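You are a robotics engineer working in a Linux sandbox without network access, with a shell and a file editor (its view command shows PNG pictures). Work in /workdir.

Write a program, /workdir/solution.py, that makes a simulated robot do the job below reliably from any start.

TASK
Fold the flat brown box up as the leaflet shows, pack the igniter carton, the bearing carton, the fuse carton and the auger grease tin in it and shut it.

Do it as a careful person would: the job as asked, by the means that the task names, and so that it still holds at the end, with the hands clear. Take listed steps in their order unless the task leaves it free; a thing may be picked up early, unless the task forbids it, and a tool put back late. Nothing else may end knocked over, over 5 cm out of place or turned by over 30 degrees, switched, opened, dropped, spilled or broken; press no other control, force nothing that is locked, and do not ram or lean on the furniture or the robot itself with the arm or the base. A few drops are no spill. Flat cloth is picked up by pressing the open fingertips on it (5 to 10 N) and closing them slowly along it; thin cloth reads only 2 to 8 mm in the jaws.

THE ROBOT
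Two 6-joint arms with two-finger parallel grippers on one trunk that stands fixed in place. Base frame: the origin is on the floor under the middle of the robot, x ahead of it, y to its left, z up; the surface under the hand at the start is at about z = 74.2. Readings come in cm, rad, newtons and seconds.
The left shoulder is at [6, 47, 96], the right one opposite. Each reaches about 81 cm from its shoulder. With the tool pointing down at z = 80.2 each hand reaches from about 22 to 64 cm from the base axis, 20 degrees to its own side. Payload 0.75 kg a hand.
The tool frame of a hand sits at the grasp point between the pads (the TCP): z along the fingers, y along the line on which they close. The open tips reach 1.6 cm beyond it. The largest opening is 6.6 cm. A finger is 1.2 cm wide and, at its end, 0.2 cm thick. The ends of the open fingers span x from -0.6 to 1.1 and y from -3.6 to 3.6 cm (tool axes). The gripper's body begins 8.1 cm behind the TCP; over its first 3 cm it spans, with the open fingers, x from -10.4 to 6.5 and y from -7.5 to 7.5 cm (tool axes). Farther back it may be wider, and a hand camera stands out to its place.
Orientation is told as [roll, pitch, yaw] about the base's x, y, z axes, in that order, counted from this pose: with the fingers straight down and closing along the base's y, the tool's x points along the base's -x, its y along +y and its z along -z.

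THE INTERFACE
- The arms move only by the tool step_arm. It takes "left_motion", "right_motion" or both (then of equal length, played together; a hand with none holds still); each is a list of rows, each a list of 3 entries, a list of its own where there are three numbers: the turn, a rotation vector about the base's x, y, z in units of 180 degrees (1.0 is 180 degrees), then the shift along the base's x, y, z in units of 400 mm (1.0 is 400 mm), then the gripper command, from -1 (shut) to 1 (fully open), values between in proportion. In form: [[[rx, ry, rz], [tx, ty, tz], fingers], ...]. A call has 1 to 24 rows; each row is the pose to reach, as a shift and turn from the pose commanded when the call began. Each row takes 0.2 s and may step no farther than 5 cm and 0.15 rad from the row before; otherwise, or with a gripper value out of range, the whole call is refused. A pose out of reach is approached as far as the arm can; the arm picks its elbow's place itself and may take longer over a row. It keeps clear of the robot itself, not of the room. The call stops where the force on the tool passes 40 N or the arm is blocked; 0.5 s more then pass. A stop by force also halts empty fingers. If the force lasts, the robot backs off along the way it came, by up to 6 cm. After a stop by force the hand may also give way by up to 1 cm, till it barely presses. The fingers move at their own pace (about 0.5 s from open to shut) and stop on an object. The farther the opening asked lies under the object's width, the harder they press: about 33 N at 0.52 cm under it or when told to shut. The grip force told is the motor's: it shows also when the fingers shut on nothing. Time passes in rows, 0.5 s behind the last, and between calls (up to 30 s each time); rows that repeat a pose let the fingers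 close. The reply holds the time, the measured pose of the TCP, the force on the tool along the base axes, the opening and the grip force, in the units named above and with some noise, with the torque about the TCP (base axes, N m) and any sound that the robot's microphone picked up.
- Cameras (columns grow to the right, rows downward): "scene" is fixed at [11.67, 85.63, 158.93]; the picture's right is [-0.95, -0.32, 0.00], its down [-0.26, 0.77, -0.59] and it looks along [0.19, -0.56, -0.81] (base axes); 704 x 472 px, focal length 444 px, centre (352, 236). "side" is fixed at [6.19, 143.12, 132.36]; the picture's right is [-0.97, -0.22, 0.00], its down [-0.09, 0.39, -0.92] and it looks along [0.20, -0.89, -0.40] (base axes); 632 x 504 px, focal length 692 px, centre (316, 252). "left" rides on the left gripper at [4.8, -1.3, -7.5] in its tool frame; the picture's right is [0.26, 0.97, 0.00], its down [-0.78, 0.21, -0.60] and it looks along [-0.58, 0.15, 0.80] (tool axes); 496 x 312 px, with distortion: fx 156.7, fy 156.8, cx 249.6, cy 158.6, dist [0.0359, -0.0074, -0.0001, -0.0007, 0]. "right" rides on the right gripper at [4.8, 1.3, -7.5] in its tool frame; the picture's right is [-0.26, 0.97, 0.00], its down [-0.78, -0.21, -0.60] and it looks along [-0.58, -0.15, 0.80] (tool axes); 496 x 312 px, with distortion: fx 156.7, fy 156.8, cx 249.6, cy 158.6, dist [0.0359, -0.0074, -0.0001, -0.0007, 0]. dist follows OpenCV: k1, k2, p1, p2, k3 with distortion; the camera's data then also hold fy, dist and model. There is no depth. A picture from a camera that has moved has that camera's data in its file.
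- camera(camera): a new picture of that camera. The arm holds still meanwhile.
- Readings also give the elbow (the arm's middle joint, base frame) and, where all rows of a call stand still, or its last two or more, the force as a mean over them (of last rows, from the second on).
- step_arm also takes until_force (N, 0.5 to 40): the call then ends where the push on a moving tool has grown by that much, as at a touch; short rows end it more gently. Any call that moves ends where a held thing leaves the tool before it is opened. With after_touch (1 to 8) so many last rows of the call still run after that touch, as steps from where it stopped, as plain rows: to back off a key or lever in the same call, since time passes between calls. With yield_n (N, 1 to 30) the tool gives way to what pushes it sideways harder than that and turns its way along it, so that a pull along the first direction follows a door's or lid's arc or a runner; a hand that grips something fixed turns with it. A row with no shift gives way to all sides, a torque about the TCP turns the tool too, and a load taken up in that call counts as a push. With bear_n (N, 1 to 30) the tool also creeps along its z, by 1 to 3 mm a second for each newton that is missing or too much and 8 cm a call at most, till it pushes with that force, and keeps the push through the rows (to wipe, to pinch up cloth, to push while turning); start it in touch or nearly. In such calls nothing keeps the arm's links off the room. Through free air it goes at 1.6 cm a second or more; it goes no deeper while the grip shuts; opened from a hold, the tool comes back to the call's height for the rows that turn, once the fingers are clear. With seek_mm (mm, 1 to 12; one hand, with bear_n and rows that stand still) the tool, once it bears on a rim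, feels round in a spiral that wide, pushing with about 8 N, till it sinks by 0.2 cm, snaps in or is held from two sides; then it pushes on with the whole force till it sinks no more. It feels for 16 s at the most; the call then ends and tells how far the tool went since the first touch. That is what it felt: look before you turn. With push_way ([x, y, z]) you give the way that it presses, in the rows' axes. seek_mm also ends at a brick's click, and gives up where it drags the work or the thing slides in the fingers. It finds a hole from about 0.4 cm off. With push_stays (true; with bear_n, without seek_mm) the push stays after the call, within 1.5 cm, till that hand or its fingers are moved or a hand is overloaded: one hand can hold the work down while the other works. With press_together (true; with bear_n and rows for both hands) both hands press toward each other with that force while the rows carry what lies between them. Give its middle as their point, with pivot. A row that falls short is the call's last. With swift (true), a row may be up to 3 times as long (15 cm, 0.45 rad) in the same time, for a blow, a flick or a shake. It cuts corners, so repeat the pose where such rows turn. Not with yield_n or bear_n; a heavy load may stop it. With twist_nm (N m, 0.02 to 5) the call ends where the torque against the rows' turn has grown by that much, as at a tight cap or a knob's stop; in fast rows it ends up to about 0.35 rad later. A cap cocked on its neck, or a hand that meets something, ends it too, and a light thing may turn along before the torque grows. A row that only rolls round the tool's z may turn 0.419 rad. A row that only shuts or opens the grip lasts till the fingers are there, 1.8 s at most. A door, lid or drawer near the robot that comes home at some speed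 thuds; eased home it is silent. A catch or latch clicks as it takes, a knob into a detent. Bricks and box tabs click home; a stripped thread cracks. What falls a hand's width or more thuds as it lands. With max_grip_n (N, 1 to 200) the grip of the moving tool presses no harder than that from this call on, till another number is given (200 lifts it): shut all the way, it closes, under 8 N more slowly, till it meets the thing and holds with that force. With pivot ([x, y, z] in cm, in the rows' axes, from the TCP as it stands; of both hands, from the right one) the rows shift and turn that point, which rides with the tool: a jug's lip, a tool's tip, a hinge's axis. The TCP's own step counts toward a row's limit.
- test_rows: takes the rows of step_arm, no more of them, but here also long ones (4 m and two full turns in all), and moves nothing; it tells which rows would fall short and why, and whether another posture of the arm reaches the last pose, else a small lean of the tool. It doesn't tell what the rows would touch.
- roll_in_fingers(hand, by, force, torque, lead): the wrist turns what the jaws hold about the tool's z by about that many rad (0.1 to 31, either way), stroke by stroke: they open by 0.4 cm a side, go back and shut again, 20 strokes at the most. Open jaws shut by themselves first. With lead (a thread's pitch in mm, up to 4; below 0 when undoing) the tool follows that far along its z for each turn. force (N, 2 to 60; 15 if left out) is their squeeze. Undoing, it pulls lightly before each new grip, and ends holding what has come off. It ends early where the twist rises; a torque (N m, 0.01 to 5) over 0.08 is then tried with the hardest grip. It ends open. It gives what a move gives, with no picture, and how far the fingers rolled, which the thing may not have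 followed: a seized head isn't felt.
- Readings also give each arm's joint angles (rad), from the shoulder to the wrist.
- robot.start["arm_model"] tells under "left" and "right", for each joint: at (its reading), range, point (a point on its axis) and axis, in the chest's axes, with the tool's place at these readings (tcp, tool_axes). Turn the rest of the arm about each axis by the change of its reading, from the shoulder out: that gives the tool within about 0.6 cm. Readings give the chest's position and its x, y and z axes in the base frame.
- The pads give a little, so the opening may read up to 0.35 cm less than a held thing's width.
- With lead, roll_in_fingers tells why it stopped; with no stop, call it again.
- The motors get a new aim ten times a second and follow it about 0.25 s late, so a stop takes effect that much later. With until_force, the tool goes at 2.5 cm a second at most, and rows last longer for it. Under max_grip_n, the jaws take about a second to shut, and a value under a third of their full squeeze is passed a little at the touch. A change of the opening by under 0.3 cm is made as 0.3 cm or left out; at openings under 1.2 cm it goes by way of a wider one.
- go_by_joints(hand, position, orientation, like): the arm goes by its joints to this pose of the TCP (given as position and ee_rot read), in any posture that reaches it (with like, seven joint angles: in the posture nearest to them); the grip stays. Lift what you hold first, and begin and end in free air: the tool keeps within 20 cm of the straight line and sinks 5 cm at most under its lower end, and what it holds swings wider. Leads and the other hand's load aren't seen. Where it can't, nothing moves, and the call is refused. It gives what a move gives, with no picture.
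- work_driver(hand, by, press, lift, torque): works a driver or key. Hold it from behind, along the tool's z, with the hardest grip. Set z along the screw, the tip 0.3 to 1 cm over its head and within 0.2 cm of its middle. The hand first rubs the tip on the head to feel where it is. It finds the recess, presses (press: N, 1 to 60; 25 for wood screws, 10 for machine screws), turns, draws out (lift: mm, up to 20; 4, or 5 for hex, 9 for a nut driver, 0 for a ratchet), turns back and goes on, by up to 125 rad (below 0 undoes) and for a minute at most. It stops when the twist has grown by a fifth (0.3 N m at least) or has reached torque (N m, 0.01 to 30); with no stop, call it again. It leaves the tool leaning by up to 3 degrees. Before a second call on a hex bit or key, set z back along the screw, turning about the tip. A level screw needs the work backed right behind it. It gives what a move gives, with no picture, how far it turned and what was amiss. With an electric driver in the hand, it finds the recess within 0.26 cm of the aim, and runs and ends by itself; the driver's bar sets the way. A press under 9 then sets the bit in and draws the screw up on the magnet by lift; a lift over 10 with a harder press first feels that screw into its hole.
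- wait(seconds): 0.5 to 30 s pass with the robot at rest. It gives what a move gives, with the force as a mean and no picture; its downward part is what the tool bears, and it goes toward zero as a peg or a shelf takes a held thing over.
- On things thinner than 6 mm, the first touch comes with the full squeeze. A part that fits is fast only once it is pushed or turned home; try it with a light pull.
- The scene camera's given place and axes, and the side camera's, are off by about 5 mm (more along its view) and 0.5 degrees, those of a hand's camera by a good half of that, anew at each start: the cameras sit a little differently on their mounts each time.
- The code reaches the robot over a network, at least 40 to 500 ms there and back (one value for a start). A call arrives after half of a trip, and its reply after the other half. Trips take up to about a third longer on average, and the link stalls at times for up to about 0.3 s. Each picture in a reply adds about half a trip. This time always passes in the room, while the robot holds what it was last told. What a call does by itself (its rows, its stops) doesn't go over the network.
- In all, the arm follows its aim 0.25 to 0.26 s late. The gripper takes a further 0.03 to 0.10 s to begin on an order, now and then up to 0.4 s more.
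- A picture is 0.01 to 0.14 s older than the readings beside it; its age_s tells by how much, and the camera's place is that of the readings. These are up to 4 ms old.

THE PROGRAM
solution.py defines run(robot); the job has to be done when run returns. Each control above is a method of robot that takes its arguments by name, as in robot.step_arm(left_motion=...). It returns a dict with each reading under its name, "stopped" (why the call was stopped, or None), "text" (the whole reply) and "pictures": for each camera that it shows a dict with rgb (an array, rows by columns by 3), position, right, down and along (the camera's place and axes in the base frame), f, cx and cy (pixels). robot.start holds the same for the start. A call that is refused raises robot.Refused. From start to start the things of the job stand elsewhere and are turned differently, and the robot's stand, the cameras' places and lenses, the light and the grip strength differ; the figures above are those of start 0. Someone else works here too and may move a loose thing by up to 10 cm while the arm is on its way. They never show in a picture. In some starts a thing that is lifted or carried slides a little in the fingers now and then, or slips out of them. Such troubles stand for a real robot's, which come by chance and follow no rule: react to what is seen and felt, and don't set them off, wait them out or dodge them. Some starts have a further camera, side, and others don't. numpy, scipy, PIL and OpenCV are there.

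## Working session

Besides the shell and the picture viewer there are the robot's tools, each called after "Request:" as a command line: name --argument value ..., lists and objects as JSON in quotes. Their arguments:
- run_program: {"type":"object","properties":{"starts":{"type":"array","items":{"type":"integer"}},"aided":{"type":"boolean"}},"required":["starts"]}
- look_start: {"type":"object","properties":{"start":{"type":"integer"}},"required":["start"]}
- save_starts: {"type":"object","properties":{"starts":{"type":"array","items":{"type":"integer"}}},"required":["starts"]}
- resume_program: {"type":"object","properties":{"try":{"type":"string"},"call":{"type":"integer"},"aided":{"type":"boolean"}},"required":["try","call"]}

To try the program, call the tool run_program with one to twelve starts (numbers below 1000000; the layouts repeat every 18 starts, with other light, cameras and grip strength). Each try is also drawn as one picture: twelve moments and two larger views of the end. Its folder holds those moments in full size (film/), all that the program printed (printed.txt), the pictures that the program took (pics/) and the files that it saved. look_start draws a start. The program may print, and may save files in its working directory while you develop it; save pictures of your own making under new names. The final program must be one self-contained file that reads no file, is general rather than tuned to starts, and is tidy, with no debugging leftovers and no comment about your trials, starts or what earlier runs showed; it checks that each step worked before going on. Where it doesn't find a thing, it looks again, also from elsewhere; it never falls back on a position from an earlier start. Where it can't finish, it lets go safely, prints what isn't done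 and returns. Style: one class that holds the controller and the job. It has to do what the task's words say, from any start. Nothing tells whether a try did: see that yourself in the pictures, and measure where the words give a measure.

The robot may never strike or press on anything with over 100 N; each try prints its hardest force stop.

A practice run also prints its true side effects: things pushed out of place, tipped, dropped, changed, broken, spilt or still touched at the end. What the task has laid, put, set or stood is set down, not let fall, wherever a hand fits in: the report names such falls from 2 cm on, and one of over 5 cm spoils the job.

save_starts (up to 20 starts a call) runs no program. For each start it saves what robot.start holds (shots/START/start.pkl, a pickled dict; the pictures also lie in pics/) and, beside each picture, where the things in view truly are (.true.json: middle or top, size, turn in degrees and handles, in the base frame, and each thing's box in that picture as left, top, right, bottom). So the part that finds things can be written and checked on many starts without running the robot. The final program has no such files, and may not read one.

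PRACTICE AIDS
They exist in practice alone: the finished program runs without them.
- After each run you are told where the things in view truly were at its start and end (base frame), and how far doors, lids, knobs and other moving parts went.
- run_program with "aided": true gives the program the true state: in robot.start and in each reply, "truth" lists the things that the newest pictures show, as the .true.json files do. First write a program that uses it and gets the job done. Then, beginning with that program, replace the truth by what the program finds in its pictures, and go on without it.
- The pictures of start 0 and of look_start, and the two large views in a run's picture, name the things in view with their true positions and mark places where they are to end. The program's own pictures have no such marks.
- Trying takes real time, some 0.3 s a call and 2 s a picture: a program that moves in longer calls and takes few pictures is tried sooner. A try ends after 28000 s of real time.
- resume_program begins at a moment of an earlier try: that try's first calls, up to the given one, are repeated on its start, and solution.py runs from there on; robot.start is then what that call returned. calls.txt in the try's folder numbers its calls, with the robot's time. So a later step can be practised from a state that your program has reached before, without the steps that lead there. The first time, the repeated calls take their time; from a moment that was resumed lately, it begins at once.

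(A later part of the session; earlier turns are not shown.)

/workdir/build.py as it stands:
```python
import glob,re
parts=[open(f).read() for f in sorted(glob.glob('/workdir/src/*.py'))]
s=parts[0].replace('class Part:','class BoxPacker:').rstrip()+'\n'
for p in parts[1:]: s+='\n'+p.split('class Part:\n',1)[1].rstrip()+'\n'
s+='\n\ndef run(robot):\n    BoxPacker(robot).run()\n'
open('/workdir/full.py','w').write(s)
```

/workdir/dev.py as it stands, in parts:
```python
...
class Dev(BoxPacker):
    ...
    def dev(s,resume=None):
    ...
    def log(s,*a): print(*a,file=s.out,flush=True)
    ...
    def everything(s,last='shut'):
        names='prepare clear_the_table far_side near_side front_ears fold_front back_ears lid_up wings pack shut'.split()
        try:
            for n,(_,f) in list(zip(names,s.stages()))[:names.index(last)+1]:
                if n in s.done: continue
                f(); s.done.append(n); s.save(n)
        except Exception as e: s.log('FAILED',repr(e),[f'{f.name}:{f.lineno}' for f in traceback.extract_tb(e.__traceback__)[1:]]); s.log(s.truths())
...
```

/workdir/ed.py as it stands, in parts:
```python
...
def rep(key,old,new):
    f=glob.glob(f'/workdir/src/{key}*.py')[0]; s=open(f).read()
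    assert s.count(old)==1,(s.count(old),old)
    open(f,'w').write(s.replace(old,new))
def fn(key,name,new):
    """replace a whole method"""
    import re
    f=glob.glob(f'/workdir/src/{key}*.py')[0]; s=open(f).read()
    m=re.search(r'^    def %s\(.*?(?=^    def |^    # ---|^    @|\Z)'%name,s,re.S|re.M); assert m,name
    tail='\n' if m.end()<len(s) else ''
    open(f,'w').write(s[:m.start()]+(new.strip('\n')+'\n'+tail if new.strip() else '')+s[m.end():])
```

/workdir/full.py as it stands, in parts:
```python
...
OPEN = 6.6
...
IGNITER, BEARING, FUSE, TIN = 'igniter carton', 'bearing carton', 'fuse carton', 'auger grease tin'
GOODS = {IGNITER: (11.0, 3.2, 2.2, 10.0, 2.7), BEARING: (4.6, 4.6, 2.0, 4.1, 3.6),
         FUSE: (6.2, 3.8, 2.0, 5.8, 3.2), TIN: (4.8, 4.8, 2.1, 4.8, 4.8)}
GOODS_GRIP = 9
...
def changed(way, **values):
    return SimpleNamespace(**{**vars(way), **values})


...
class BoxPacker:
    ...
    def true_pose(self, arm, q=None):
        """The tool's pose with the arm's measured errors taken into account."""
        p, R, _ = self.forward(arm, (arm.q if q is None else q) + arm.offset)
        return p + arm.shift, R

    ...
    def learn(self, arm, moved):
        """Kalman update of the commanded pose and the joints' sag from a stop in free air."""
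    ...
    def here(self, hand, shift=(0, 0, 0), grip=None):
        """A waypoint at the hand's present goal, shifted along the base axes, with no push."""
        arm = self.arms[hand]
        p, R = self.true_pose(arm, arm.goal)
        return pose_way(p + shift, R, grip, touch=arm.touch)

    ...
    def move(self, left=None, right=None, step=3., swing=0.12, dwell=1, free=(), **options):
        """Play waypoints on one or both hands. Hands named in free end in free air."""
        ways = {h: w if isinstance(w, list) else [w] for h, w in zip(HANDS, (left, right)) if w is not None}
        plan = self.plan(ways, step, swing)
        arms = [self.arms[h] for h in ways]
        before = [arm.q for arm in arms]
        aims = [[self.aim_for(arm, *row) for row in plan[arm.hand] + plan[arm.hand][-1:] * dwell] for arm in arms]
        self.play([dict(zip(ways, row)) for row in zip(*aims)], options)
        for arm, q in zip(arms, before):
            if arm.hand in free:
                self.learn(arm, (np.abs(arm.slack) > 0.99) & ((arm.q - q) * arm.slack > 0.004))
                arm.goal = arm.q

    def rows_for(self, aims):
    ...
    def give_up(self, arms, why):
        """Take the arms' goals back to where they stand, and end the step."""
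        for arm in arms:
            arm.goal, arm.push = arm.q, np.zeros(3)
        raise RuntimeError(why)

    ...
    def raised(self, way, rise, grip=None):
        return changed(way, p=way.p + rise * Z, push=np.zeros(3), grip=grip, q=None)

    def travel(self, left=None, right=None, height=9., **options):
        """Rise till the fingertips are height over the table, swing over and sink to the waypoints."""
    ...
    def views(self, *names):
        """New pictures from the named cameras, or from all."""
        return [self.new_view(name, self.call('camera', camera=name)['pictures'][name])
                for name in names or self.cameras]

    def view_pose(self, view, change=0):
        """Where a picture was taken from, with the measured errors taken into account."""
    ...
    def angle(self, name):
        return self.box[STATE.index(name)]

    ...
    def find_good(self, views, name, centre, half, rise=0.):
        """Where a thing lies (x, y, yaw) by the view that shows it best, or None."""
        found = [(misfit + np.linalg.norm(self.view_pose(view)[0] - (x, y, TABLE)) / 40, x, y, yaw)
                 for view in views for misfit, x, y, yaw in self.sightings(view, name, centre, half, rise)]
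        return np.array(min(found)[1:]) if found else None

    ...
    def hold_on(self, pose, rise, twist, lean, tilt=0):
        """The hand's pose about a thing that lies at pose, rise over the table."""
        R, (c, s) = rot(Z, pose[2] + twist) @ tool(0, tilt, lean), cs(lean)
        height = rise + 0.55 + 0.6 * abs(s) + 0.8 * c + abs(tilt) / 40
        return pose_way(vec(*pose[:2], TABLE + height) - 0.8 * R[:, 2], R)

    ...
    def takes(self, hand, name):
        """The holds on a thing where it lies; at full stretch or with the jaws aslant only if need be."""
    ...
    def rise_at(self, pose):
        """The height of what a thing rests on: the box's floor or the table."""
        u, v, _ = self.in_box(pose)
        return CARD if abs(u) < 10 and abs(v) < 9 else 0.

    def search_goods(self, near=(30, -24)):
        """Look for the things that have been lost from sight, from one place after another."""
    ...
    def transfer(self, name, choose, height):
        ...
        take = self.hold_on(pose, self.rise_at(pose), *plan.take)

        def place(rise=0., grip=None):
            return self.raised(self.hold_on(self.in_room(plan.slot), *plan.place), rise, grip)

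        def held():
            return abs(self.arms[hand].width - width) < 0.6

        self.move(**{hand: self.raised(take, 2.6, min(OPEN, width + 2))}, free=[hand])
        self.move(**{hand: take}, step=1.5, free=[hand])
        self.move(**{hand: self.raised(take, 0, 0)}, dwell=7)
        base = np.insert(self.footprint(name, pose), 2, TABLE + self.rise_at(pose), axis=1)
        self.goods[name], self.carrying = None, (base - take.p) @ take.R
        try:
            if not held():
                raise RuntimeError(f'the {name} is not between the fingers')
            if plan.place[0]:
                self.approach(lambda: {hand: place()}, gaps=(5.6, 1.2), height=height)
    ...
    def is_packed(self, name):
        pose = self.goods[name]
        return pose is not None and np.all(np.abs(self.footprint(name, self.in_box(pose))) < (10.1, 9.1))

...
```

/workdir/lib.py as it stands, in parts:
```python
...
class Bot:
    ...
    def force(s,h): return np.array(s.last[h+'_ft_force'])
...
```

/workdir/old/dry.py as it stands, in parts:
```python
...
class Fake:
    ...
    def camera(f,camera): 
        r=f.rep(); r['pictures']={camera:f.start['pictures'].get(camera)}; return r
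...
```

View /workdir/pics/a.png

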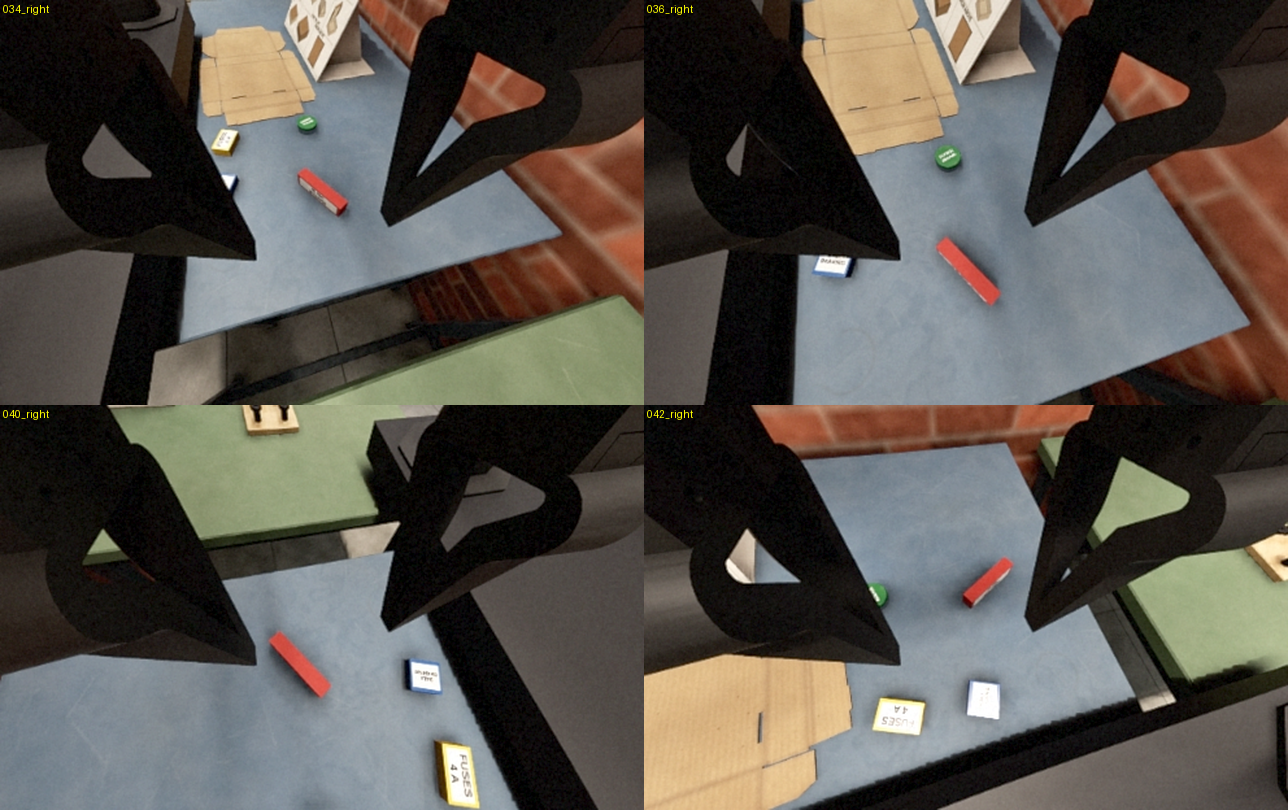

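```bash
cd /workdir && cat ed.py && cp -r src src_078 && python3 - <<'EOF'
from ed import *
rep('1','''            if arm.hand in free:
                self.learn(''','''            if arm.hand in free:
                if self.true_pose(arm)[0][2] > self.true_pose(arm, arm.goal)[0][2] + 0.9 and arm.force[2] > 12:
                    self.give_up(arms, f'the {arm.hand} hand has come down on something')
                self.learn(''')
fn('3','line_up','''    def still_there(self, hand, name):
        """Look for a thing with a hand's camera, and tell whether it lies where it was last seen."""
        before = self.goods[name]
        now = self.goods[name] = self.find_good(self.views(hand), name, before, 17, self.rise_at(before))
        if now is None:
            return False
        turned = 0 if name == TIN else (now[2] - before[2] + 45) % 90 - 45
        if np.linalg.norm(now[:2] - before[:2]) > 1.2 or abs(turned) > 8:
            return False
        now[2] = before[2] + turned
        return True

    def line_up(self, name, choose, height):
        """Bring the fingertips just over a thing, looking on the way; gives choose's plan, or None if it is packed."""
        for back in (8.5, 8.5, 12, 6.5, 10):
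            self.search_goods()
            if self.angle('front') > 83 and self.is_packed(name):
                return None
            plan = choose(name)
            take = self.hold_on(self.goods[name], 0, *plan.take)
            over = changed(take, p=take.p - back * take.R[:, 2], grip=OPEN)
            self.travel(**{plan.hand: over}, height=height, max_grip_n=GOODS_GRIP)
            if self.still_there(plan.hand, name):
                take = self.hold_on(self.goods[name], self.rise_at(self.goods[name]), *plan.take)
                self.move(**{plan.hand: self.raised(take, 2.6, min(OPEN, GOODS[name][1] + 2))}, free=[plan.hand])
                if self.still_there(plan.hand, name):
                    return plan
        raise RuntimeError(f'the {name} cannot be got hold of')
''')
rep('3','''        self.move(**{hand: self.raised(take, 2.6, min(OPEN, width + 2))}, free=[hand])
        self.move(**{hand: take}, step=1.5''','''        self.move(**{hand: take}, step=1.5''')
EOF
python3 build.py; cat > solution.py <<'EOF'
import sys; sys.path.insert(0,'/workdir')
from dev import *
class D(Dev):
    def still_there(s,hand,name):
        b=s.goods[name].copy(); v=s.views(hand); s.views=lambda *a:v
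        ok=super().still_there(hand,name); del s.views
        t=s.seen[name]; T=np.r_[t['centre'][:2],t['yaw']]; z=s.here(hand).p[2]
        pickle.dump((name,b,T,z,v[0].camera.name,v[0].K,v[0].rgb.astype('u1'),s.view_pose(v[0])),open(f'low_{s.n}.pkl','wb'))
        n=s.goods[name]
        s.log(s.n,name[:4],'z%.1f'%z,'lean%.0f'%np.degrees(np.arccos(-s.here(hand).R[2,2])),ok,'T',T,None if n is None else ('d',n-b,'e',n[:2]-T[:2]))
        return ok
def run(robot):
    s=D(robot).dev(); s.everything('prepare')
    for name in GOODS:
        def choose(name):
            ts=s.takes('right',name)
            if not ts: raise RuntimeError('no take')
            return SimpleNamespace(hand='right',take=ts[(len(ts)-1)*(s.n%3==0)][:3])
        try: s.line_up(name,choose,4.5)
        except RuntimeError as e: s.log('ERR',name,e)
EOF
```

```text
"""ed.py: rep(file, old, new) helper"""
import glob
def rep(key,old,new):
    f=glob.glob(f'/workdir/src/{key}*.py')[0]; s=open(f).read()
    assert s.count(old)==1,(s.count(old),old)
    open(f,'w').write(s.replace(old,new))
def fn(key,name,new):
    """replace a whole method"""
    import re
    f=glob.glob(f'/workdir/src/{key}*.py')[0]; s=open(f).read()
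    m=re.search(r'^    def %s\(.*?(?=^    def |^    # ---|^    @|\Z)'%name,s,re.S|re.M); assert m,name
    tail='\n' if m.end()<len(s) else ''
    open(f,'w').write(s[:m.start()]+(new.strip('\n')+'\n'+tail if new.strip() else '')+s[m.end():])
```

Request:
run_program --starts '[110,0,1,3,4,5,12,13,14,15,16,17]' --aided true

```text
start 110: the program ran to its end; ended at 44 s after 29 calls; force stops 0; side effects: none; picture: runs/080_start110/film.png
truly, at the start (base frame, cm): flat brown box middle [34.2, 27.7, 74.3], turned 4.0 degrees; igniter carton middle [37.6, -15.4, 75.3], turned 122.0 degrees; flat brown box inside top [34.2, 27.9, 74.5], turned 4.0 degrees; bearing carton middle [24.6, -11.0, 75.2], turned -21.0 degrees; fuse carton middle [25.6, 0.9, 75.2], turned 69.0 degrees; auger grease tin middle [44.5, 2.8, 75.3], turned 21.0 degrees; flat brown box right side middle [46.8, 28.5, 74.3], turned to 0.0 degrees (shut 90.0, open 0.0); flat brown box back wall middle [33.5, 39.3, 74.3], turned to -0.0 degrees (shut 90.0, open 0.0); flat brown box front wall middle [34.9, 16.1, 74.3], turned to -0.0 degrees (shut 90.0, open 0.0); flat brown box right back ear middle [46.1, 40.0, 74.3], turned to 0.0 degrees (shut 90.0, open 0.0); flat brown box inner wall middle [35.3, 10.6, 74.3], turned to 0.0 degrees (shut 90.0, open 0.0); flat brown box right front ear middle [47.5, 16.8, 74.3], turned to -0.0 degrees (shut 90.0, open 0.0); flat brown box wall top middle [35.1, 13.3, 74.3], turned to -0.0 degrees (shut 90.0, open 0.0); flat brown box left side middle [21.6, 26.9, 74.3], turned to 0.0 degrees (shut 90.0, open 0.0); box leaflet middle [60.0, 43.4, 87.5], turned -87.0 degrees; flat brown box left back ear middle [20.9, 38.5, 74.3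], turned to 0.0 degrees (shut 90.0, open 0.0)
truly, at the end (base frame, cm): flat brown box middle [34.2, 27.7, 74.3], turned 4.0 degrees; igniter carton middle [37.6, -15.4, 75.3], turned 122.0 degrees; flat brown box inside top [34.2, 27.9, 74.5], turned 4.0 degrees; bearing carton middle [24.6, -11.0, 75.2], turned -21.0 degrees; fuse carton middle [25.6, 0.9, 75.2], turned 69.0 degrees; auger grease tin middle [44.5, 2.8, 75.3], turned 21.0 degrees; flat brown box inner wall middle [35.3, 10.6, 74.3], turned to 0.0 degrees (shut 90.0, open 0.0); flat brown box wall top middle [35.1, 13.3, 74.3], turned to -0.0 degrees (shut 90.0, open 0.0); flat brown box right front ear middle [47.5, 16.8, 74.3], turned to -0.0 degrees (shut 90.0, open 0.0); flat brown box front wall middle [34.9, 16.1, 74.3], turned to -0.0 degrees (shut 90.0, open 0.0); flat brown box left front ear middle [22.3, 15.2, 74.3], turned to -0.0 degrees (shut 90.0, open 0.0); flat brown box left side middle [21.6, 26.9, 74.3], turned to 0.0 degrees (shut 90.0, open 0.0); flat brown box right side middle [46.8, 28.5, 74.3], turned to 0.0 degrees (shut 90.0, open 0.0); flat brown box back wall middle [33.5, 39.3, 74.3], turned to -0.0 degrees (shut 90.0, open 0.0); flat brown box left back ear middle [20.9, 38.5, 74.3], turned to 0.0 degrees (shut 90.0, open 0.0); flat brown box right back ear middle [46.1, 40.0, 74.3], turned to 0.0 degrees (shut 90.0, open 0.0)
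truly, parts that move: flat brown box right side turns from 90 (shut) to 0 (open) degrees: 0 at the start, 0 to 0 on the way, 0 at the end; flat brown box back wall turns from 90 (shut) to 0 (open) degrees: -0 at the start, -0 to -0 on the way, -0 at the end; flat brown box front wall turns from 90 (shut) to 0 (open) degrees: -0 at the start, -0 to -0 on the way, -0 at the end; flat brown box right back ear turns from 90 (shut) to 0 (open) degrees: 0 at the start, 0 to 0 on the way, 0 at the end; flat brown box inner wall turns from 90 (shut) to 0 (open) degrees: 0 at the start, 0 to 0 on the way, 0 at the end; flat brown box right front ear turns from 90 (shut) to 0 (open) degrees: -0 at the start, -0 to -0 on the way, -0 at the end; flat brown box wall top turns from 90 (shut) to 0 (open) degrees: -0 at the start, -0 to -0 on the way, -0 at the end; flat brown box left side turns from 90 (shut) to 0 (open) degrees: 0 at the start, 0 to 0 on the way, 0 at the end

start 0: the program ran to its end; ended at 37 s after 24 calls; force stops 0; side effects: none; picture: runs/080_start0/film.png
truly, at the start (base frame, cm): flat brown box middle [31.2, 32.9, 74.3], turned -3.0 degrees; igniter carton middle [24.9, -4.1, 75.3], turned -105.0 degrees; flat brown box inside top [31.2, 33.0, 74.5], turned -3.0 degrees; bearing carton middle [33.6, -17.2, 75.2], turned 5.0 degrees; fuse carton middle [45.9, 7.2, 75.2], turned 137.0 degrees; auger grease tin middle [47.9, -8.9, 75.3], turned 30.0 degrees; flat brown box front wall middle [30.7, 21.2, 74.3], turned to -0.0 degrees (shut 90.0, open 0.0); flat brown box wall top middle [30.5, 18.5, 74.3], turned to -0.0 degrees (shut 90.0, open 0.0); flat brown box right front ear middle [43.2, 20.5, 74.3], turned to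 -0.0 degrees (shut 90.0, open 0.0); flat brown box inner wall middle [30.4, 15.7, 74.3], turned to 0.0 degrees (shut 90.0, open 0.0); flat brown box right side middle [43.8, 32.2, 74.3], turned to 0.0 degrees (shut 90.0, open 0.0); flat brown box left front ear middle [18.1, 21.7, 74.3], turned to -0.0 degrees (shut 90.0, open 0.0); flat brown box left side middle [18.6, 33.5, 74.3], turned to 0.0 degrees (shut 90.0, open 0.0); box leaflet middle [66.6, 29.3, 87.5], turned -101.0 degrees; flat brown box back wall middle [31.8, 44.5, 74.3], turned to -0.0 degrees (shut 90.0, open 0.0); flat brown box right back ear middle [44.4, 43.8, 74.3], turned to 0.0 degrees (shut 90.0, open 0.0)
truly, at the end (base frame, cm): flat brown box middle [31.2, 32.9, 74.3], turned -3.0 degrees; igniter carton middle [24.9, -4.1, 75.3], turned -105.0 degrees; flat brown box inside top [31.2, 33.0, 74.5], turned -3.0 degrees; bearing carton middle [33.6, -17.2, 75.2], turned 5.0 degrees; fuse carton middle [45.9, 7.2, 75.2], turned 137.0 degrees; auger grease tin middle [47.9, -8.9, 75.3], turned 30.0 degrees; flat brown box front wall middle [30.7, 21.2, 74.3], turned to -0.0 degrees (shut 90.0, open 0.0); flat brown box wall top middle [30.5, 18.5, 74.3], turned to -0.0 degrees (shut 90.0, open 0.0); flat brown box inner wall middle [30.4, 15.7, 74.3], turned to 0.0 degrees (shut 90.0, open 0.0); flat brown box left front ear middle [18.1, 21.7, 74.3], turned to -0.0 degrees (shut 90.0, open 0.0); flat brown box right front ear middle [43.2, 20.5, 74.3], turned to -0.0 degrees (shut 90.0, open 0.0); flat brown box left side middle [18.6, 33.5, 74.3], turned to 0.0 degrees (shut 90.0, open 0.0); flat brown box right side middle [43.8, 32.2, 74.3], turned to 0.0 degrees (shut 90.0, open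 0.0); flat brown box back wall middle [31.8, 44.5, 74.3], turned to -0.0 degrees (shut 90.0, open 0.0); flat brown box left back ear middle [19.2, 45.0, 74.3], turned to 0.0 degrees (shut 90.0, open 0.0); flat brown box right back ear middle [44.4, 43.8, 74.3], turned to 0.0 degrees (shut 90.0, open 0.0)
truly, parts that move: flat brown box front wall turns from 90 (shut) to 0 (open) degrees: -0 at the start, -0 to -0 on the way, -0 at the end; flat brown box wall top turns from 90 (shut) to 0 (open) degrees: -0 at the start, -0 to -0 on the way, -0 at the end; flat brown box right front ear turns from 90 (shut) to 0 (open) degrees: -0 at the start, -0 to -0 on the way, -0 at the end; flat brown box inner wall turns from 90 (shut) to 0 (open) degrees: 0 at the start, 0 to 0 on the way, 0 at the end; flat brown box right side turns from 90 (shut) to 0 (open) degrees: 0 at the start, 0 to 0 on the way, 0 at the end; flat brown box left front ear turns from 90 (shut) to 0 (open) degrees: -0 at the start, -0 to -0 on the way, -0 at the end; flat brown box left side turns from 90 (shut) to 0 (open) degrees: 0 at the start, 0 to 0 on the way, 0 at the end; flat brown box back wall turns from 90 (shut) to 0 (open) degrees: -0 at the start, -0 to -0 on the way, -0 at the end

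start 1: the program ran to its end; ended at 46 s after 29 calls; force stops 0; side effects: none; picture: runs/080_start1/film.png
truly, at the start (base frame, cm): flat brown box middle [43.3, 11.5, 74.3], turned 9.0 degrees; igniter carton middle [39.8, -28.2, 75.3], turned 156.0 degrees; flat brown box inside top [43.2, 11.7, 74.5], turned 9.0 degrees; bearing carton middle [59.5, -22.8, 75.2], turned 119.0 degrees; fuse carton middle [44.1, -19.2, 75.2], turned -176.0 degrees; auger grease tin middle [36.7, -40.7, 75.3], turned -98.0 degrees; flat brown box left side middle [30.8, 9.5, 74.3], turned to 0.0 degrees (shut 90.0, open 0.0); flat brown box left front ear middle [32.8, -2.1, 74.3], turned to -0.0 degrees (shut 90.0, open 0.0); flat brown box left back ear middle [28.9, 20.9, 74.3], turned to 0.0 degrees (shut 90.0, open 0.0); flat brown box front wall middle [45.2, 0.1, 74.3], turned to -0.0 degrees (shut 90.0, open 0.0); flat brown box inner wall middle [46.1, -5.4, 74.3], turned to 0.0 degrees (shut 90.0, open 0.0); flat brown box wall top middle [45.6, -2.7, 74.3], turned to -0.0 degrees (shut 90.0, open 0.0); flat brown box back wall middle [41.3, 23.0, 74.3], turned to -0.0 degrees (shut 90.0, open 0.0); flat brown box left lid wing middle [28.0, 32.4, 74.3], turned to 0.0 degrees (shut 90.0, open 0.0); flat brown box right side middle [55.7, 13.6, 74.3], turned to 0.0 degrees (shut 90.0, open 0.0); flat brown box lid middle [39.5, 34.0, 74.3], turned to 0.0 degrees (shut 90.0, open 0.0)
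truly, at the end (base frame, cm): flat brown box middle [43.3, 11.5, 74.3], turned 9.0 degrees; igniter carton middle [39.8, -28.2, 75.3], turned 156.0 degrees; flat brown box inside top [43.2, 11.7, 74.5], turned 9.0 degrees; bearing carton middle [59.5, -22.8, 75.2], turned 119.0 degrees; fuse carton middle [44.1, -19.2, 75.2], turned -176.0 degrees; auger grease tin middle [36.7, -40.7, 75.3], turned -98.0 degrees; flat brown box left back ear middle [28.9, 20.9, 74.3], turned to 0.0 degrees (shut 90.0, open 0.0); flat brown box left lid wing middle [28.0, 32.4, 74.3], turned to 0.0 degrees (shut 90.0, open 0.0); flat brown box back wall middle [41.3, 23.0, 74.3], turned to -0.0 degrees (shut 90.0, open 0.0); flat brown box left side middle [30.8, 9.5, 74.3], turned to 0.0 degrees (shut 90.0, open 0.0); flat brown box lid middle [39.5, 34.0, 74.3], turned to 0.0 degrees (shut 90.0, open 0.0); flat brown box right back ear middle [53.8, 25.0, 74.3], turned to 0.0 degrees (shut 90.0, open 0.0); flat brown box left front ear middle [32.8, -2.1, 74.3], turned to -0.0 degrees (shut 90.0, open 0.0); flat brown box lid flap middle [37.8, 44.5, 74.3], turned to 0.0 degrees (shut 90.0, open 0.0); flat brown box right lid wing middle [50.9, 36.2, 74.3], turned to 0.0 degrees (shut 90.0, open 0.0); flat brown box front wall middle [45.2, 0.1, 74.3], turned to -0.0 degrees (shut 90.0, open 0.0)
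truly, parts that move: flat brown box left side turns from 90 (shut) to 0 (open) degrees: 0 at the start, 0 to 0 on the way, 0 at the end; flat brown box left front ear turns from 90 (shut) to 0 (open) degrees: -0 at the start, -0 to -0 on the way, -0 at the end; flat brown box left back ear turns from 90 (shut) to 0 (open) degrees: 0 at the start, 0 to 0 on the way, 0 at the end; flat brown box front wall turns from 90 (shut) to 0 (open) degrees: -0 at the start, -0 to -0 on the way, -0 at the end; flat brown box inner wall turns from 90 (shut) to 0 (open) degrees: 0 at the start, 0 to 0 on the way, 0 at the end; flat brown box wall top turns from 90 (shut) to 0 (open) degrees: -0 at the start, -0 to -0 on the way, -0 at the end; flat brown box back wall turns from 90 (shut) to 0 (open) degrees: -0 at the start, -0 to -0 on the way, -0 at the end; flat brown box left lid wing turns from 90 (shut) to 0 (open) degrees: 0 at the start, 0 to 0 on the way, 0 at the end

start 3: the program ran to its end; ended at 50 s after 30 calls; force stops 0; side effects: none; picture: runs/080_start3/film.png
truly, at the start (base frame, cm): flat brown box middle [33.9, 24.9, 74.3], turned -19.0 degrees; igniter carton middle [33.7, -7.4, 75.3], turned 100.0 degrees; flat brown box inside top [34.0, 25.0, 74.5], turned -19.0 degrees; bearing carton middle [23.4, -6.1, 75.2], turned -85.0 degrees; fuse carton middle [35.3, -20.1, 75.2], turned 176.0 degrees; auger grease tin middle [44.0, -5.2, 75.3], turned 112.0 degrees; flat brown box front wall middle [30.1, 13.9, 74.3], turned to -0.0 degrees (shut 90.0, open 0.0); flat brown box wall top middle [29.1, 11.3, 74.3], turned to -0.0 degrees (shut 90.0, open 0.0); flat brown box inner wall middle [28.2, 8.7, 74.3], turned to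 0.0 degrees (shut 90.0, open 0.0); flat brown box right front ear middle [41.9, 9.6, 74.3], turned to -0.0 degrees (shut 90.0, open 0.0); flat brown box right side middle [45.8, 20.7, 74.3], turned to 0.0 degrees (shut 90.0, open 0.0); flat brown box left front ear middle [18.1, 18.0, 74.3], turned to -0.0 degrees (shut 90.0, open 0.0); flat brown box left side middle [22.0, 29.1, 74.3], turned to 0.0 degrees (shut 90.0, open 0.0); box leaflet middle [62.9, 17.9, 87.5], turned -101.0 degrees; flat brown box back wall middle [37.8, 35.8, 74.3], turned to -0.0 degrees (shut 90.0, open 0.0); flat brown box right back ear middle [49.7, 31.6, 74.3], turned to 0.0 degrees (shut 90.0, open 0.0)
truly, at the end (base frame, cm): flat brown box middle [33.9, 24.9, 74.3], turned -19.0 degrees; igniter carton middle [33.7, -7.4, 75.3], turned 100.0 degrees; flat brown box inside top [34.0, 25.0, 74.5], turned -19.0 degrees; bearing carton middle [23.4, -6.1, 75.2], turned -85.0 degrees; fuse carton middle [35.3, -20.1, 75.2], turned 176.0 degrees; auger grease tin middle [44.0, -5.2, 75.3], turned 112.0 degrees; flat brown box right front ear middle [41.9, 9.6, 74.3], turned to -0.0 degrees (shut 90.0, open 0.0); flat brown box inner wall middle [28.2, 8.7, 74.3], turned to 0.0 degrees (shut 90.0, open 0.0); flat brown box wall top middle [29.1, 11.3, 74.3], turned to -0.0 degrees (shut 90.0, open 0.0); flat brown box front wall middle [30.1, 13.9, 74.3], turned to -0.0 degrees (shut 90.0, open 0.0); flat brown box left side middle [22.0, 29.1, 74.3], turned to 0.0 degrees (shut 90.0, open 0.0); flat brown box left front ear middle [18.1, 18.0, 74.3], turned to -0.0 degrees (shut 90.0, open 0.0); flat brown box right side middle [45.8, 20.7, 74.3], turned to 0.0 degrees (shut 90.0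, open 0.0); flat brown box back wall middle [37.8, 35.8, 74.3], turned to -0.0 degrees (shut 90.0, open 0.0); box leaflet middle [62.9, 17.9, 87.5], turned -101.0 degrees; flat brown box left back ear middle [25.9, 40.0, 74.3], turned to 0.0 degrees (shut 90.0, open 0.0)
truly, parts that move: flat brown box front wall turns from 90 (shut) to 0 (open) degrees: -0 at the start, -0 to -0 on the way, -0 at the end; flat brown box wall top turns from 90 (shut) to 0 (open) degrees: -0 at the start, -0 to -0 on the way, -0 at the end; flat brown box inner wall turns from 90 (shut) to 0 (open) degrees: 0 at the start, 0 to 0 on the way, 0 at the end; flat brown box right front ear turns from 90 (shut) to 0 (open) degrees: -0 at the start, -0 to -0 on the way, -0 at the end; flat brown box right side turns from 90 (shut) to 0 (open) degrees: 0 at the start, 0 to 0 on the way, 0 at the end; flat brown box left front ear turns from 90 (shut) to 0 (open) degrees: -0 at the start, -0 to -0 on the way, -0 at the end; flat brown box left side turns from 90 (shut) to 0 (open) degrees: 0 at the start, 0 to 0 on the way, 0 at the end; flat brown box back wall turns from 90 (shut) to 0 (open) degrees: -0 at the start, -0 to -0 on the way, -0 at the end

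start 4: the program ran to its end; ended at 58 s after 29 calls; force stops 0; side effects: none; picture: runs/080_start4/film.png
truly, at the start (base frame, cm): flat brown box middle [36.3, 9.4, 74.3], turned 3.0 degrees; igniter carton middle [39.6, -16.9, 75.3], turned -72.0 degrees; flat brown box inside top [36.3, 9.5, 74.5], turned 3.0 degrees; bearing carton middle [51.0, -24.7, 75.2], turned 140.0 degrees; fuse carton middle [36.7, -28.7, 75.2], turned -78.0 degrees; auger grease tin middle [53.1, -12.3, 75.3], turned -42.0 degrees; flat brown box front wall middle [37.0, -2.2, 74.3], turned to -0.0 degrees (shut 90.0, open 0.0); flat brown box left side middle [23.7, 8.6, 74.3], turned to 0.0 degrees (shut 90.0, open 0.0); flat brown box wall top middle [37.2, -5.0, 74.3], turned to -0.0 degrees (shut 90.0, open 0.0); flat brown box left front ear middle [24.5, -3.1, 74.3], turned to -0.0 degrees (shut 90.0, open 0.0); flat brown box back wall middle [35.7, 21.0, 74.3], turned to -0.0 degrees (shut 90.0, open 0.0); flat brown box right side middle [48.9, 10.1, 74.3], turned to 0.0 degrees (shut 90.0, open 0.0); flat brown box inner wall middle [37.4, -7.8, 74.3], turned to 0.0 degrees (shut 90.0, open 0.0); flat brown box right front ear middle [49.6, -1.6, 74.3], turned to -0.0 degrees (shut 90.0, open 0.0); flat brown box left back ear middle [23.1, 20.2, 74.3], turned to 0.0 degrees (shut 90.0, open 0.0); flat brown box right back ear middle [48.2, 21.7, 74.3], turned to 0.0 degrees (shut 90.0, open 0.0)
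truly, at the end (base frame, cm): flat brown box middle [36.3, 9.4, 74.3], turned 3.0 degrees; igniter carton middle [39.6, -16.9, 75.3], turned -72.0 degrees; flat brown box inside top [36.3, 9.5, 74.5], turned 3.0 degrees; bearing carton middle [51.0, -24.7, 75.2], turned 140.0 degrees; fuse carton middle [36.7, -28.7, 75.2], turned -78.0 degrees; auger grease tin middle [53.1, -12.3, 75.3], turned -42.0 degrees; flat brown box right front ear middle [49.6, -1.6, 74.3], turned to -0.0 degrees (shut 90.0, open 0.0); flat brown box inner wall middle [37.4, -7.8, 74.3], turned to 0.0 degrees (shut 90.0, open 0.0); flat brown box wall top middle [37.2, -5.0, 74.3], turned to -0.0 degrees (shut 90.0, open 0.0); flat brown box front wall middle [37.0, -2.2, 74.3], turned to -0.0 degrees (shut 90.0, open 0.0); flat brown box right side middle [48.9, 10.1, 74.3], turned to 0.0 degrees (shut 90.0, open 0.0); flat brown box back wall middle [35.7, 21.0, 74.3], turned to -0.0 degrees (shut 90.0, open 0.0); flat brown box left back ear middle [23.1, 20.2, 74.3], turned to 0.0 degrees (shut 90.0, open 0.0); flat brown box left lid wing middle [23.4, 31.7, 74.3], turned to 0.0 degrees (shut 90.0, open 0.0); flat brown box lid middle [35.0, 32.1, 74.3], turned to 0.0 degrees (shut 90.0, open 0.0); flat brown box left side middle [23.7, 8.6, 74.3], turned to 0.0 degrees (shut 90.0, open 0.0)
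truly, parts that move: flat brown box front wall turns from 90 (shut) to 0 (open) degrees: -0 at the start, -0 to -0 on the way, -0 at the end; flat brown box left side turns from 90 (shut) to 0 (open) degrees: 0 at the start, 0 to 0 on the way, 0 at the end; flat brown box wall top turns from 90 (shut) to 0 (open) degrees: -0 at the start, -0 to -0 on the way, -0 at the end; flat brown box left front ear turns from 90 (shut) to 0 (open) degrees: -0 at the start, -0 to -0 on the way, -0 at the end; flat brown box back wall turns from 90 (shut) to 0 (open) degrees: -0 at the start, -0 to -0 on the way, -0 at the end; flat brown box right side turns from 90 (shut) to 0 (open) degrees: 0 at the start, 0 to 0 on the way, 0 at the end; flat brown box inner wall turns from 90 (shut) to 0 (open) degrees: 0 at the start, 0 to 0 on the way, 0 at the end; flat brown box right front ear turns from 90 (shut) to 0 (open) degrees: -0 at the start, -0 to -0 on the way, -0 at the end

start 5: the program ran to its end; ended at 55 s after 29 calls; force stops 0; side effects: none; picture: runs/080_start5/film.png
truly, at the start (base frame, cm): flat brown box middle [47.6, 28.1, 74.3], turned 20.0 degrees; igniter carton middle [39.0, -0.2, 75.3], turned 118.0 degrees; flat brown box inside top [47.6, 28.2, 74.5], turned 20.0 degrees; bearing carton middle [51.8, -13.1, 75.2], turned 29.0 degrees; fuse carton middle [27.9, -6.9, 75.2], turned 99.0 degrees; auger grease tin middle [50.7, -1.7, 75.3], turned -59.0 degrees; flat brown box left side middle [35.8, 23.8, 74.3], turned to 0.0 degrees (shut 90.0, open 0.0); flat brown box left front ear middle [39.8, 12.7, 74.3], turned to -0.0 degrees (shut 90.0, open 0.0); flat brown box left back ear middle [31.9, 34.7, 74.3], turned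 to 0.0 degrees (shut 90.0, open 0.0); flat brown box front wall middle [51.6, 17.1, 74.3], turned to -0.0 degrees (shut 90.0, open 0.0); flat brown box back wall middle [43.7, 39.0, 74.3], turned to -0.0 degrees (shut 90.0, open 0.0); flat brown box wall top middle [52.5, 14.5, 74.3], turned to -0.0 degrees (shut 90.0, open 0.0); flat brown box inner wall middle [53.5, 11.9, 74.3], turned to 0.0 degrees (shut 90.0, open 0.0); flat brown box left lid wing middle [28.9, 45.8, 74.3], turned to 0.0 degrees (shut 90.0, open 0.0); flat brown box right side middle [59.5, 32.3, 74.3], turned to 0.0 degrees (shut 90.0, open 0.0); flat brown box lid middle [39.9, 49.4, 74.3], turned to 0.0 degrees (shut 90.0, open 0.0)
truly, at the end (base frame, cm): flat brown box middle [47.6, 28.1, 74.3], turned 20.0 degrees; igniter carton middle [39.0, -0.2, 75.3], turned 118.0 degrees; flat brown box inside top [47.6, 28.2, 74.5], turned 20.0 degrees; bearing carton middle [51.8, -13.1, 75.2], turned 29.0 degrees; fuse carton middle [27.9, -6.9, 75.2], turned 99.0 degrees; auger grease tin middle [50.7, -1.7, 75.3], turned -59.0 degrees; flat brown box inner wall middle [53.5, 11.9, 74.3], turned to 0.0 degrees (shut 90.0, open 0.0); flat brown box wall top middle [52.5, 14.5, 74.3], turned to -0.0 degrees (shut 90.0, open 0.0); flat brown box left front ear middle [39.8, 12.7, 74.3], turned to -0.0 degrees (shut 90.0, open 0.0); flat brown box front wall middle [51.6, 17.1, 74.3], turned to -0.0 degrees (shut 90.0, open 0.0); flat brown box left side middle [35.8, 23.8, 74.3], turned to 0.0 degrees (shut 90.0, open 0.0); flat brown box right front ear middle [63.5, 21.3, 74.3], turned to -0.0 degrees (shut 90.0, open 0.0); flat brown box left back ear middle [31.9, 34.7, 74.3], turned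 to 0.0 degrees (shut 90.0, open 0.0); flat brown box back wall middle [43.7, 39.0, 74.3], turned to -0.0 degrees (shut 90.0, open 0.0); flat brown box left lid wing middle [28.9, 45.8, 74.3], turned to 0.0 degrees (shut 90.0, open 0.0); flat brown box right side middle [59.5, 32.3, 74.3], turned to 0.0 degrees (shut 90.0, open 0.0)
truly, parts that move: flat brown box left side turns from 90 (shut) to 0 (open) degrees: 0 at the start, 0 to 0 on the way, 0 at the end; flat brown box left front ear turns from 90 (shut) to 0 (open) degrees: -0 at the start, -0 to -0 on the way, -0 at the end; flat brown box left back ear turns from 90 (shut) to 0 (open) degrees: 0 at the start, 0 to 0 on the way, 0 at the end; flat brown box front wall turns from 90 (shut) to 0 (open) degrees: -0 at the start, -0 to -0 on the way, -0 at the end; flat brown box back wall turns from 90 (shut) to 0 (open) degrees: -0 at the start, -0 to -0 on the way, -0 at the end; flat brown box wall top turns from 90 (shut) to 0 (open) degrees: -0 at the start, -0 to -0 on the way, -0 at the end; flat brown box inner wall turns from 90 (shut) to 0 (open) degrees: 0 at the start, 0 to 0 on the way, 0 at the end; flat brown box left lid wing turns from 90 (shut) to 0 (open) degrees: 0 at the start, 0 to 0 on the way, 0 at the end

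start 12: the program ran to its end; ended at 62 s after 35 calls; force stops 0; side effects: none; picture: runs/080_start12/film.png
truly, at the start (base frame, cm): flat brown box middle [40.1, 10.2, 74.3], turned 23.0 degrees; igniter carton middle [37.2, -23.3, 75.3], turned -79.0 degrees; flat brown box inside top [40.0, 10.4, 74.5], turned 23.0 degrees; bearing carton middle [52.7, -25.2, 75.2], turned -90.0 degrees; fuse carton middle [48.3, -16.1, 75.2], turned 92.0 degrees; auger grease tin middle [49.2, -38.7, 75.3], turned -178.0 degrees; flat brown box left side middle [28.5, 5.3, 74.3], turned to 0.0 degrees (shut 90.0, open 0.0); flat brown box left front ear middle [33.1, -5.5, 74.3], turned to -0.0 degrees (shut 90.0, open 0.0); flat brown box left back ear middle [23.9, 15.9, 74.3], turned to 0.0 degrees (shut 90.0, open 0.0); flat brown box inner wall middle [46.8, -5.5, 74.3], turned to -0.0 degrees (shut 90.0, open 0.0); flat brown box front wall middle [44.6, -0.5, 74.3], turned to -0.0 degrees (shut 90.0, open 0.0); flat brown box back wall middle [35.5, 20.9, 74.3], turned to -0.0 degrees (shut 90.0, open 0.0); flat brown box wall top middle [45.7, -3.0, 74.3], turned to -0.0 degrees (shut 90.0, open 0.0); flat brown box left lid wing middle [20.3, 26.9, 74.3], turned to 0.0 degrees (shut 90.0, open 0.0); flat brown box right side middle [51.7, 15.2, 74.3], turned to 0.0 degrees (shut 90.0, open 0.0); flat brown box lid middle [31.1, 31.1, 74.3], turned to -0.0 degrees (shut 90.0, open 0.0)
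truly, at the end (base frame, cm): flat brown box middle [40.1, 10.2, 74.3], turned 23.0 degrees; igniter carton middle [37.2, -23.3, 75.3], turned -79.0 degrees; flat brown box inside top [40.0, 10.4, 74.5], turned 23.0 degrees; bearing carton middle [52.7, -25.2, 75.2], turned -90.0 degrees; fuse carton middle [48.3, -16.1, 75.2], turned 92.0 degrees; auger grease tin middle [49.2, -38.7, 75.3], turned -178.0 degrees; flat brown box back wall middle [35.5, 20.9, 74.3], turned to -0.0 degrees (shut 90.0, open 0.0); flat brown box left back ear middle [23.9, 15.9, 74.3], turned to 0.0 degrees (shut 90.0, open 0.0); flat brown box lid middle [31.1, 31.1, 74.3], turned to -0.0 degrees (shut 90.0, open 0.0); flat brown box left lid wing middle [20.3, 26.9, 74.3], turned to 0.0 degrees (shut 90.0, open 0.0); flat brown box left side middle [28.5, 5.3, 74.3], turned to 0.0 degrees (shut 90.0, open 0.0); flat brown box right back ear middle [47.1, 25.8, 74.3], turned to 0.0 degrees (shut 90.0, open 0.0); flat brown box right lid wing middle [41.7, 36.0, 74.3], turned to 0.0 degrees (shut 90.0, open 0.0); flat brown box lid flap middle [27.0, 40.9, 74.3], turned to 0.0 degrees (shut 90.0, open 0.0); flat brown box right side middle [51.7, 15.2, 74.3], turned to 0.0 degrees (shut 90.0, open 0.0); flat brown box inner wall middle [46.8, -5.5, 74.3], turned to -0.0 degrees (shut 90.0, open 0.0)
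truly, parts that move: flat brown box left side turns from 90 (shut) to 0 (open) degrees: 0 at the start, 0 to 0 on the way, 0 at the end; flat brown box left front ear turns from 90 (shut) to 0 (open) degrees: -0 at the start, -0 to -0 on the way, -0 at the end; flat brown box left back ear turns from 90 (shut) to 0 (open) degrees: 0 at the start, 0 to 0 on the way, 0 at the end; flat brown box inner wall turns from 90 (shut) to 0 (open) degrees: -0 at the start, -0 to -0 on the way, -0 at the end; flat brown box front wall turns from 90 (shut) to 0 (open) degrees: -0 at the start, -0 to -0 on the way, -0 at the end; flat brown box back wall turns from 90 (shut) to 0 (open) degrees: -0 at the start, -0 to -0 on the way, -0 at the end; flat brown box wall top turns from 90 (shut) to 0 (open) degrees: -0 at the start, -0 to -0 on the way, -0 at the end; flat brown box left lid wing turns from 90 (shut) to 0 (open) degrees: 0 at the start, 0 to 0 on the way, 0 at the end

start 13: the program ran to its end; ended at 48 s after 29 calls; force stops 0; side effects: none; picture: runs/080_start13/film.png
truly, at the start (base frame, cm): flat brown box middle [44.7, 22.0, 74.3], turned -12.0 degrees; igniter carton middle [28.3, -7.6, 75.3], turned 7.0 degrees; flat brown box inside top [44.7, 22.2, 74.5], turned -12.0 degrees; bearing carton middle [38.4, -11.9, 75.2], turned 160.0 degrees; fuse carton middle [40.4, -22.1, 75.2], turned 9.0 degrees; auger grease tin middle [48.5, -3.1, 75.3], turned 100.0 degrees; flat brown box left side middle [32.3, 24.6, 74.3], turned to 0.0 degrees (shut 90.0, open 0.0); flat brown box left front ear middle [29.9, 13.1, 74.3], turned to -0.0 degrees (shut 90.0, open 0.0); flat brown box inner wall middle [41.2, 5.3, 74.3], turned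 to 0.0 degrees (shut 90.0, open 0.0); flat brown box left back ear middle [34.7, 36.0, 74.3], turned to 0.0 degrees (shut 90.0, open 0.0); flat brown box front wall middle [42.3, 10.7, 74.3], turned to -0.0 degrees (shut 90.0, open 0.0); flat brown box back wall middle [47.1, 33.4, 74.3], turned to -0.0 degrees (shut 90.0, open 0.0); flat brown box wall top middle [41.7, 7.9, 74.3], turned to -0.0 degrees (shut 90.0, open 0.0); flat brown box right side middle [57.0, 19.4, 74.3], turned to 0.0 degrees (shut 90.0, open 0.0); flat brown box right front ear middle [54.6, 8.0, 74.3], turned to -0.0 degrees (shut 90.0, open 0.0); flat brown box left lid wing middle [38.1, 47.0, 74.3], turned to 0.0 degrees (shut 90.0, open 0.0)
truly, at the end (base frame, cm): flat brown box middle [44.7, 22.0, 74.3], turned -12.0 degrees; igniter carton middle [28.3, -7.6, 75.3], turned 7.0 degrees; flat brown box inside top [44.7, 22.2, 74.5], turned -12.0 degrees; bearing carton middle [38.4, -11.9, 75.2], turned 160.0 degrees; fuse carton middle [40.4, -22.1, 75.2], turned 9.0 degrees; auger grease tin middle [48.5, -3.1, 75.3], turned 100.0 degrees; flat brown box inner wall middle [41.2, 5.3, 74.3], turned to 0.0 degrees (shut 90.0, open 0.0); flat brown box wall top middle [41.7, 7.9, 74.3], turned to -0.0 degrees (shut 90.0, open 0.0); flat brown box right front ear middle [54.6, 8.0, 74.3], turned to -0.0 degrees (shut 90.0, open 0.0); flat brown box front wall middle [42.3, 10.7, 74.3], turned to -0.0 degrees (shut 90.0, open 0.0); flat brown box left side middle [32.3, 24.6, 74.3], turned to 0.0 degrees (shut 90.0, open 0.0); flat brown box left front ear middle [29.9, 13.1, 74.3], turned to -0.0 degrees (shut 90.0, open 0.0); flat brown box right side middle [57.0, 19.4, 74.3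], turned to 0.0 degrees (shut 90.0, open 0.0); flat brown box left back ear middle [34.7, 36.0, 74.3], turned to 0.0 degrees (shut 90.0, open 0.0); flat brown box back wall middle [47.1, 33.4, 74.3], turned to -0.0 degrees (shut 90.0, open 0.0); flat brown box left lid wing middle [38.1, 47.0, 74.3], turned to 0.0 degrees (shut 90.0, open 0.0)
truly, parts that move: flat brown box left side turns from 90 (shut) to 0 (open) degrees: 0 at the start, 0 to 0 on the way, 0 at the end; flat brown box left front ear turns from 90 (shut) to 0 (open) degrees: -0 at the start, -0 to -0 on the way, -0 at the end; flat brown box inner wall turns from 90 (shut) to 0 (open) degrees: 0 at the start, 0 to 0 on the way, 0 at the end; flat brown box left back ear turns from 90 (shut) to 0 (open) degrees: 0 at the start, 0 to 0 on the way, 0 at the end; flat brown box front wall turns from 90 (shut) to 0 (open) degrees: -0 at the start, -0 to -0 on the way, -0 at the end; flat brown box back wall turns from 90 (shut) to 0 (open) degrees: -0 at the start, -0 to -0 on the way, -0 at the end; flat brown box wall top turns from 90 (shut) to 0 (open) degrees: -0 at the start, -0 to -0 on the way, -0 at the end; flat brown box right side turns from 90 (shut) to 0 (open) degrees: 0 at the start, 0 to 0 on the way, 0 at the end

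start 14: the program ran to its end; ended at 48 s after 30 calls; force stops 0; side effects: none; picture: runs/080_start14/film.png
truly, at the start (base frame, cm): flat brown box middle [33.8, 18.7, 74.3], turned -8.0 degrees; igniter carton middle [28.4, -12.2, 75.3], turned 178.0 degrees; flat brown box inside top [33.8, 18.9, 74.5], turned -8.0 degrees; bearing carton middle [46.9, -18.8, 75.2], turned 10.0 degrees; fuse carton middle [31.9, -29.4, 75.2], turned 56.0 degrees; auger grease tin middle [42.3, -9.3, 75.3], turned 148.0 degrees; flat brown box right side middle [46.3, 16.9, 74.3], turned to 0.0 degrees (shut 90.0, open 0.0); flat brown box front wall middle [32.1, 7.2, 74.3], turned to -0.0 degrees (shut 90.0, open 0.0); box leaflet middle [60.8, 16.9, 87.5], turned -92.0 degrees; flat brown box back wall middle [35.5, 30.2, 74.3], turned to -0.0 degrees (shut 90.0, open 0.0); flat brown box right front ear middle [44.6, 5.3, 74.3], turned to -0.0 degrees (shut 90.0, open 0.0); flat brown box wall top middle [31.7, 4.5, 74.3], turned to -0.0 degrees (shut 90.0, open 0.0); flat brown box right back ear middle [48.0, 28.3, 74.3], turned to 0.0 degrees (shut 90.0, open 0.0); flat brown box inner wall middle [31.3, 1.8, 74.3], turned to 0.0 degrees (shut 90.0, open 0.0); flat brown box left side middle [21.3, 20.6, 74.3], turned to 0.0 degrees (shut 90.0, open 0.0); flat brown box left front ear middle [19.6, 9.0, 74.3], turned to -0.0 degrees (shut 90.0, open 0.0)
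truly, at the end (base frame, cm): flat brown box middle [33.8, 18.7, 74.3], turned -8.0 degrees; igniter carton middle [28.4, -12.2, 75.3], turned 178.0 degrees; flat brown box inside top [33.8, 18.9, 74.5], turned -8.0 degrees; bearing carton middle [46.9, -18.8, 75.2], turned 10.0 degrees; fuse carton middle [31.9, -29.4, 75.2], turned 56.0 degrees; auger grease tin middle [42.3, -9.3, 75.3], turned 148.0 degrees; flat brown box right front ear middle [44.6, 5.3, 74.3], turned to -0.0 degrees (shut 90.0, open 0.0); flat brown box inner wall middle [31.3, 1.8, 74.3], turned to 0.0 degrees (shut 90.0, open 0.0); flat brown box wall top middle [31.7, 4.5, 74.3], turned to -0.0 degrees (shut 90.0, open 0.0); flat brown box front wall middle [32.1, 7.2, 74.3], turned to -0.0 degrees (shut 90.0, open 0.0); flat brown box left side middle [21.3, 20.6, 74.3], turned to 0.0 degrees (shut 90.0, open 0.0); flat brown box back wall middle [35.5, 30.2, 74.3], turned to -0.0 degrees (shut 90.0, open 0.0); flat brown box left back ear middle [23.1, 32.0, 74.3], turned to 0.0 degrees (shut 90.0, open 0.0); flat brown box right side middle [46.3, 16.9, 74.3], turned to 0.0 degrees (shut 90.0, open 0.0); flat brown box left front ear middle [19.6, 9.0, 74.3], turned to -0.0 degrees (shut 90.0, open 0.0); flat brown box right back ear middle [48.0, 28.3, 74.3], turned to 0.0 degrees (shut 90.0, open 0.0)
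truly, parts that move: flat brown box right side turns from 90 (shut) to 0 (open) degrees: 0 at the start, 0 to 0 on the way, 0 at the end; flat brown box front wall turns from 90 (shut) to 0 (open) degrees: -0 at the start, -0 to -0 on the way, -0 at the end; flat brown box back wall turns from 90 (shut) to 0 (open) degrees: -0 at the start, -0 to -0 on the way, -0 at the end; flat brown box right front ear turns from 90 (shut) to 0 (open) degrees: -0 at the start, -0 to -0 on the way, -0 at the end; flat brown box wall top turns from 90 (shut) to 0 (open) degrees: -0 at the start, -0 to -0 on the way, -0 at the end; flat brown box right back ear turns from 90 (shut) to 0 (open) degrees: 0 at the start, 0 to 0 on the way, 0 at the end; flat brown box inner wall turns from 90 (shut) to 0 (open) degrees: 0 at the start, 0 to 0 on the way, 0 at the end; flat brown box left side turns from 90 (shut) to 0 (open) degrees: 0 at the start, 0 to 0 on the way, 0 at the end

start 15: the program ran to its end; ended at 45 s after 28 calls; force stops 0; side effects: none; picture: runs/080_start15/film.png
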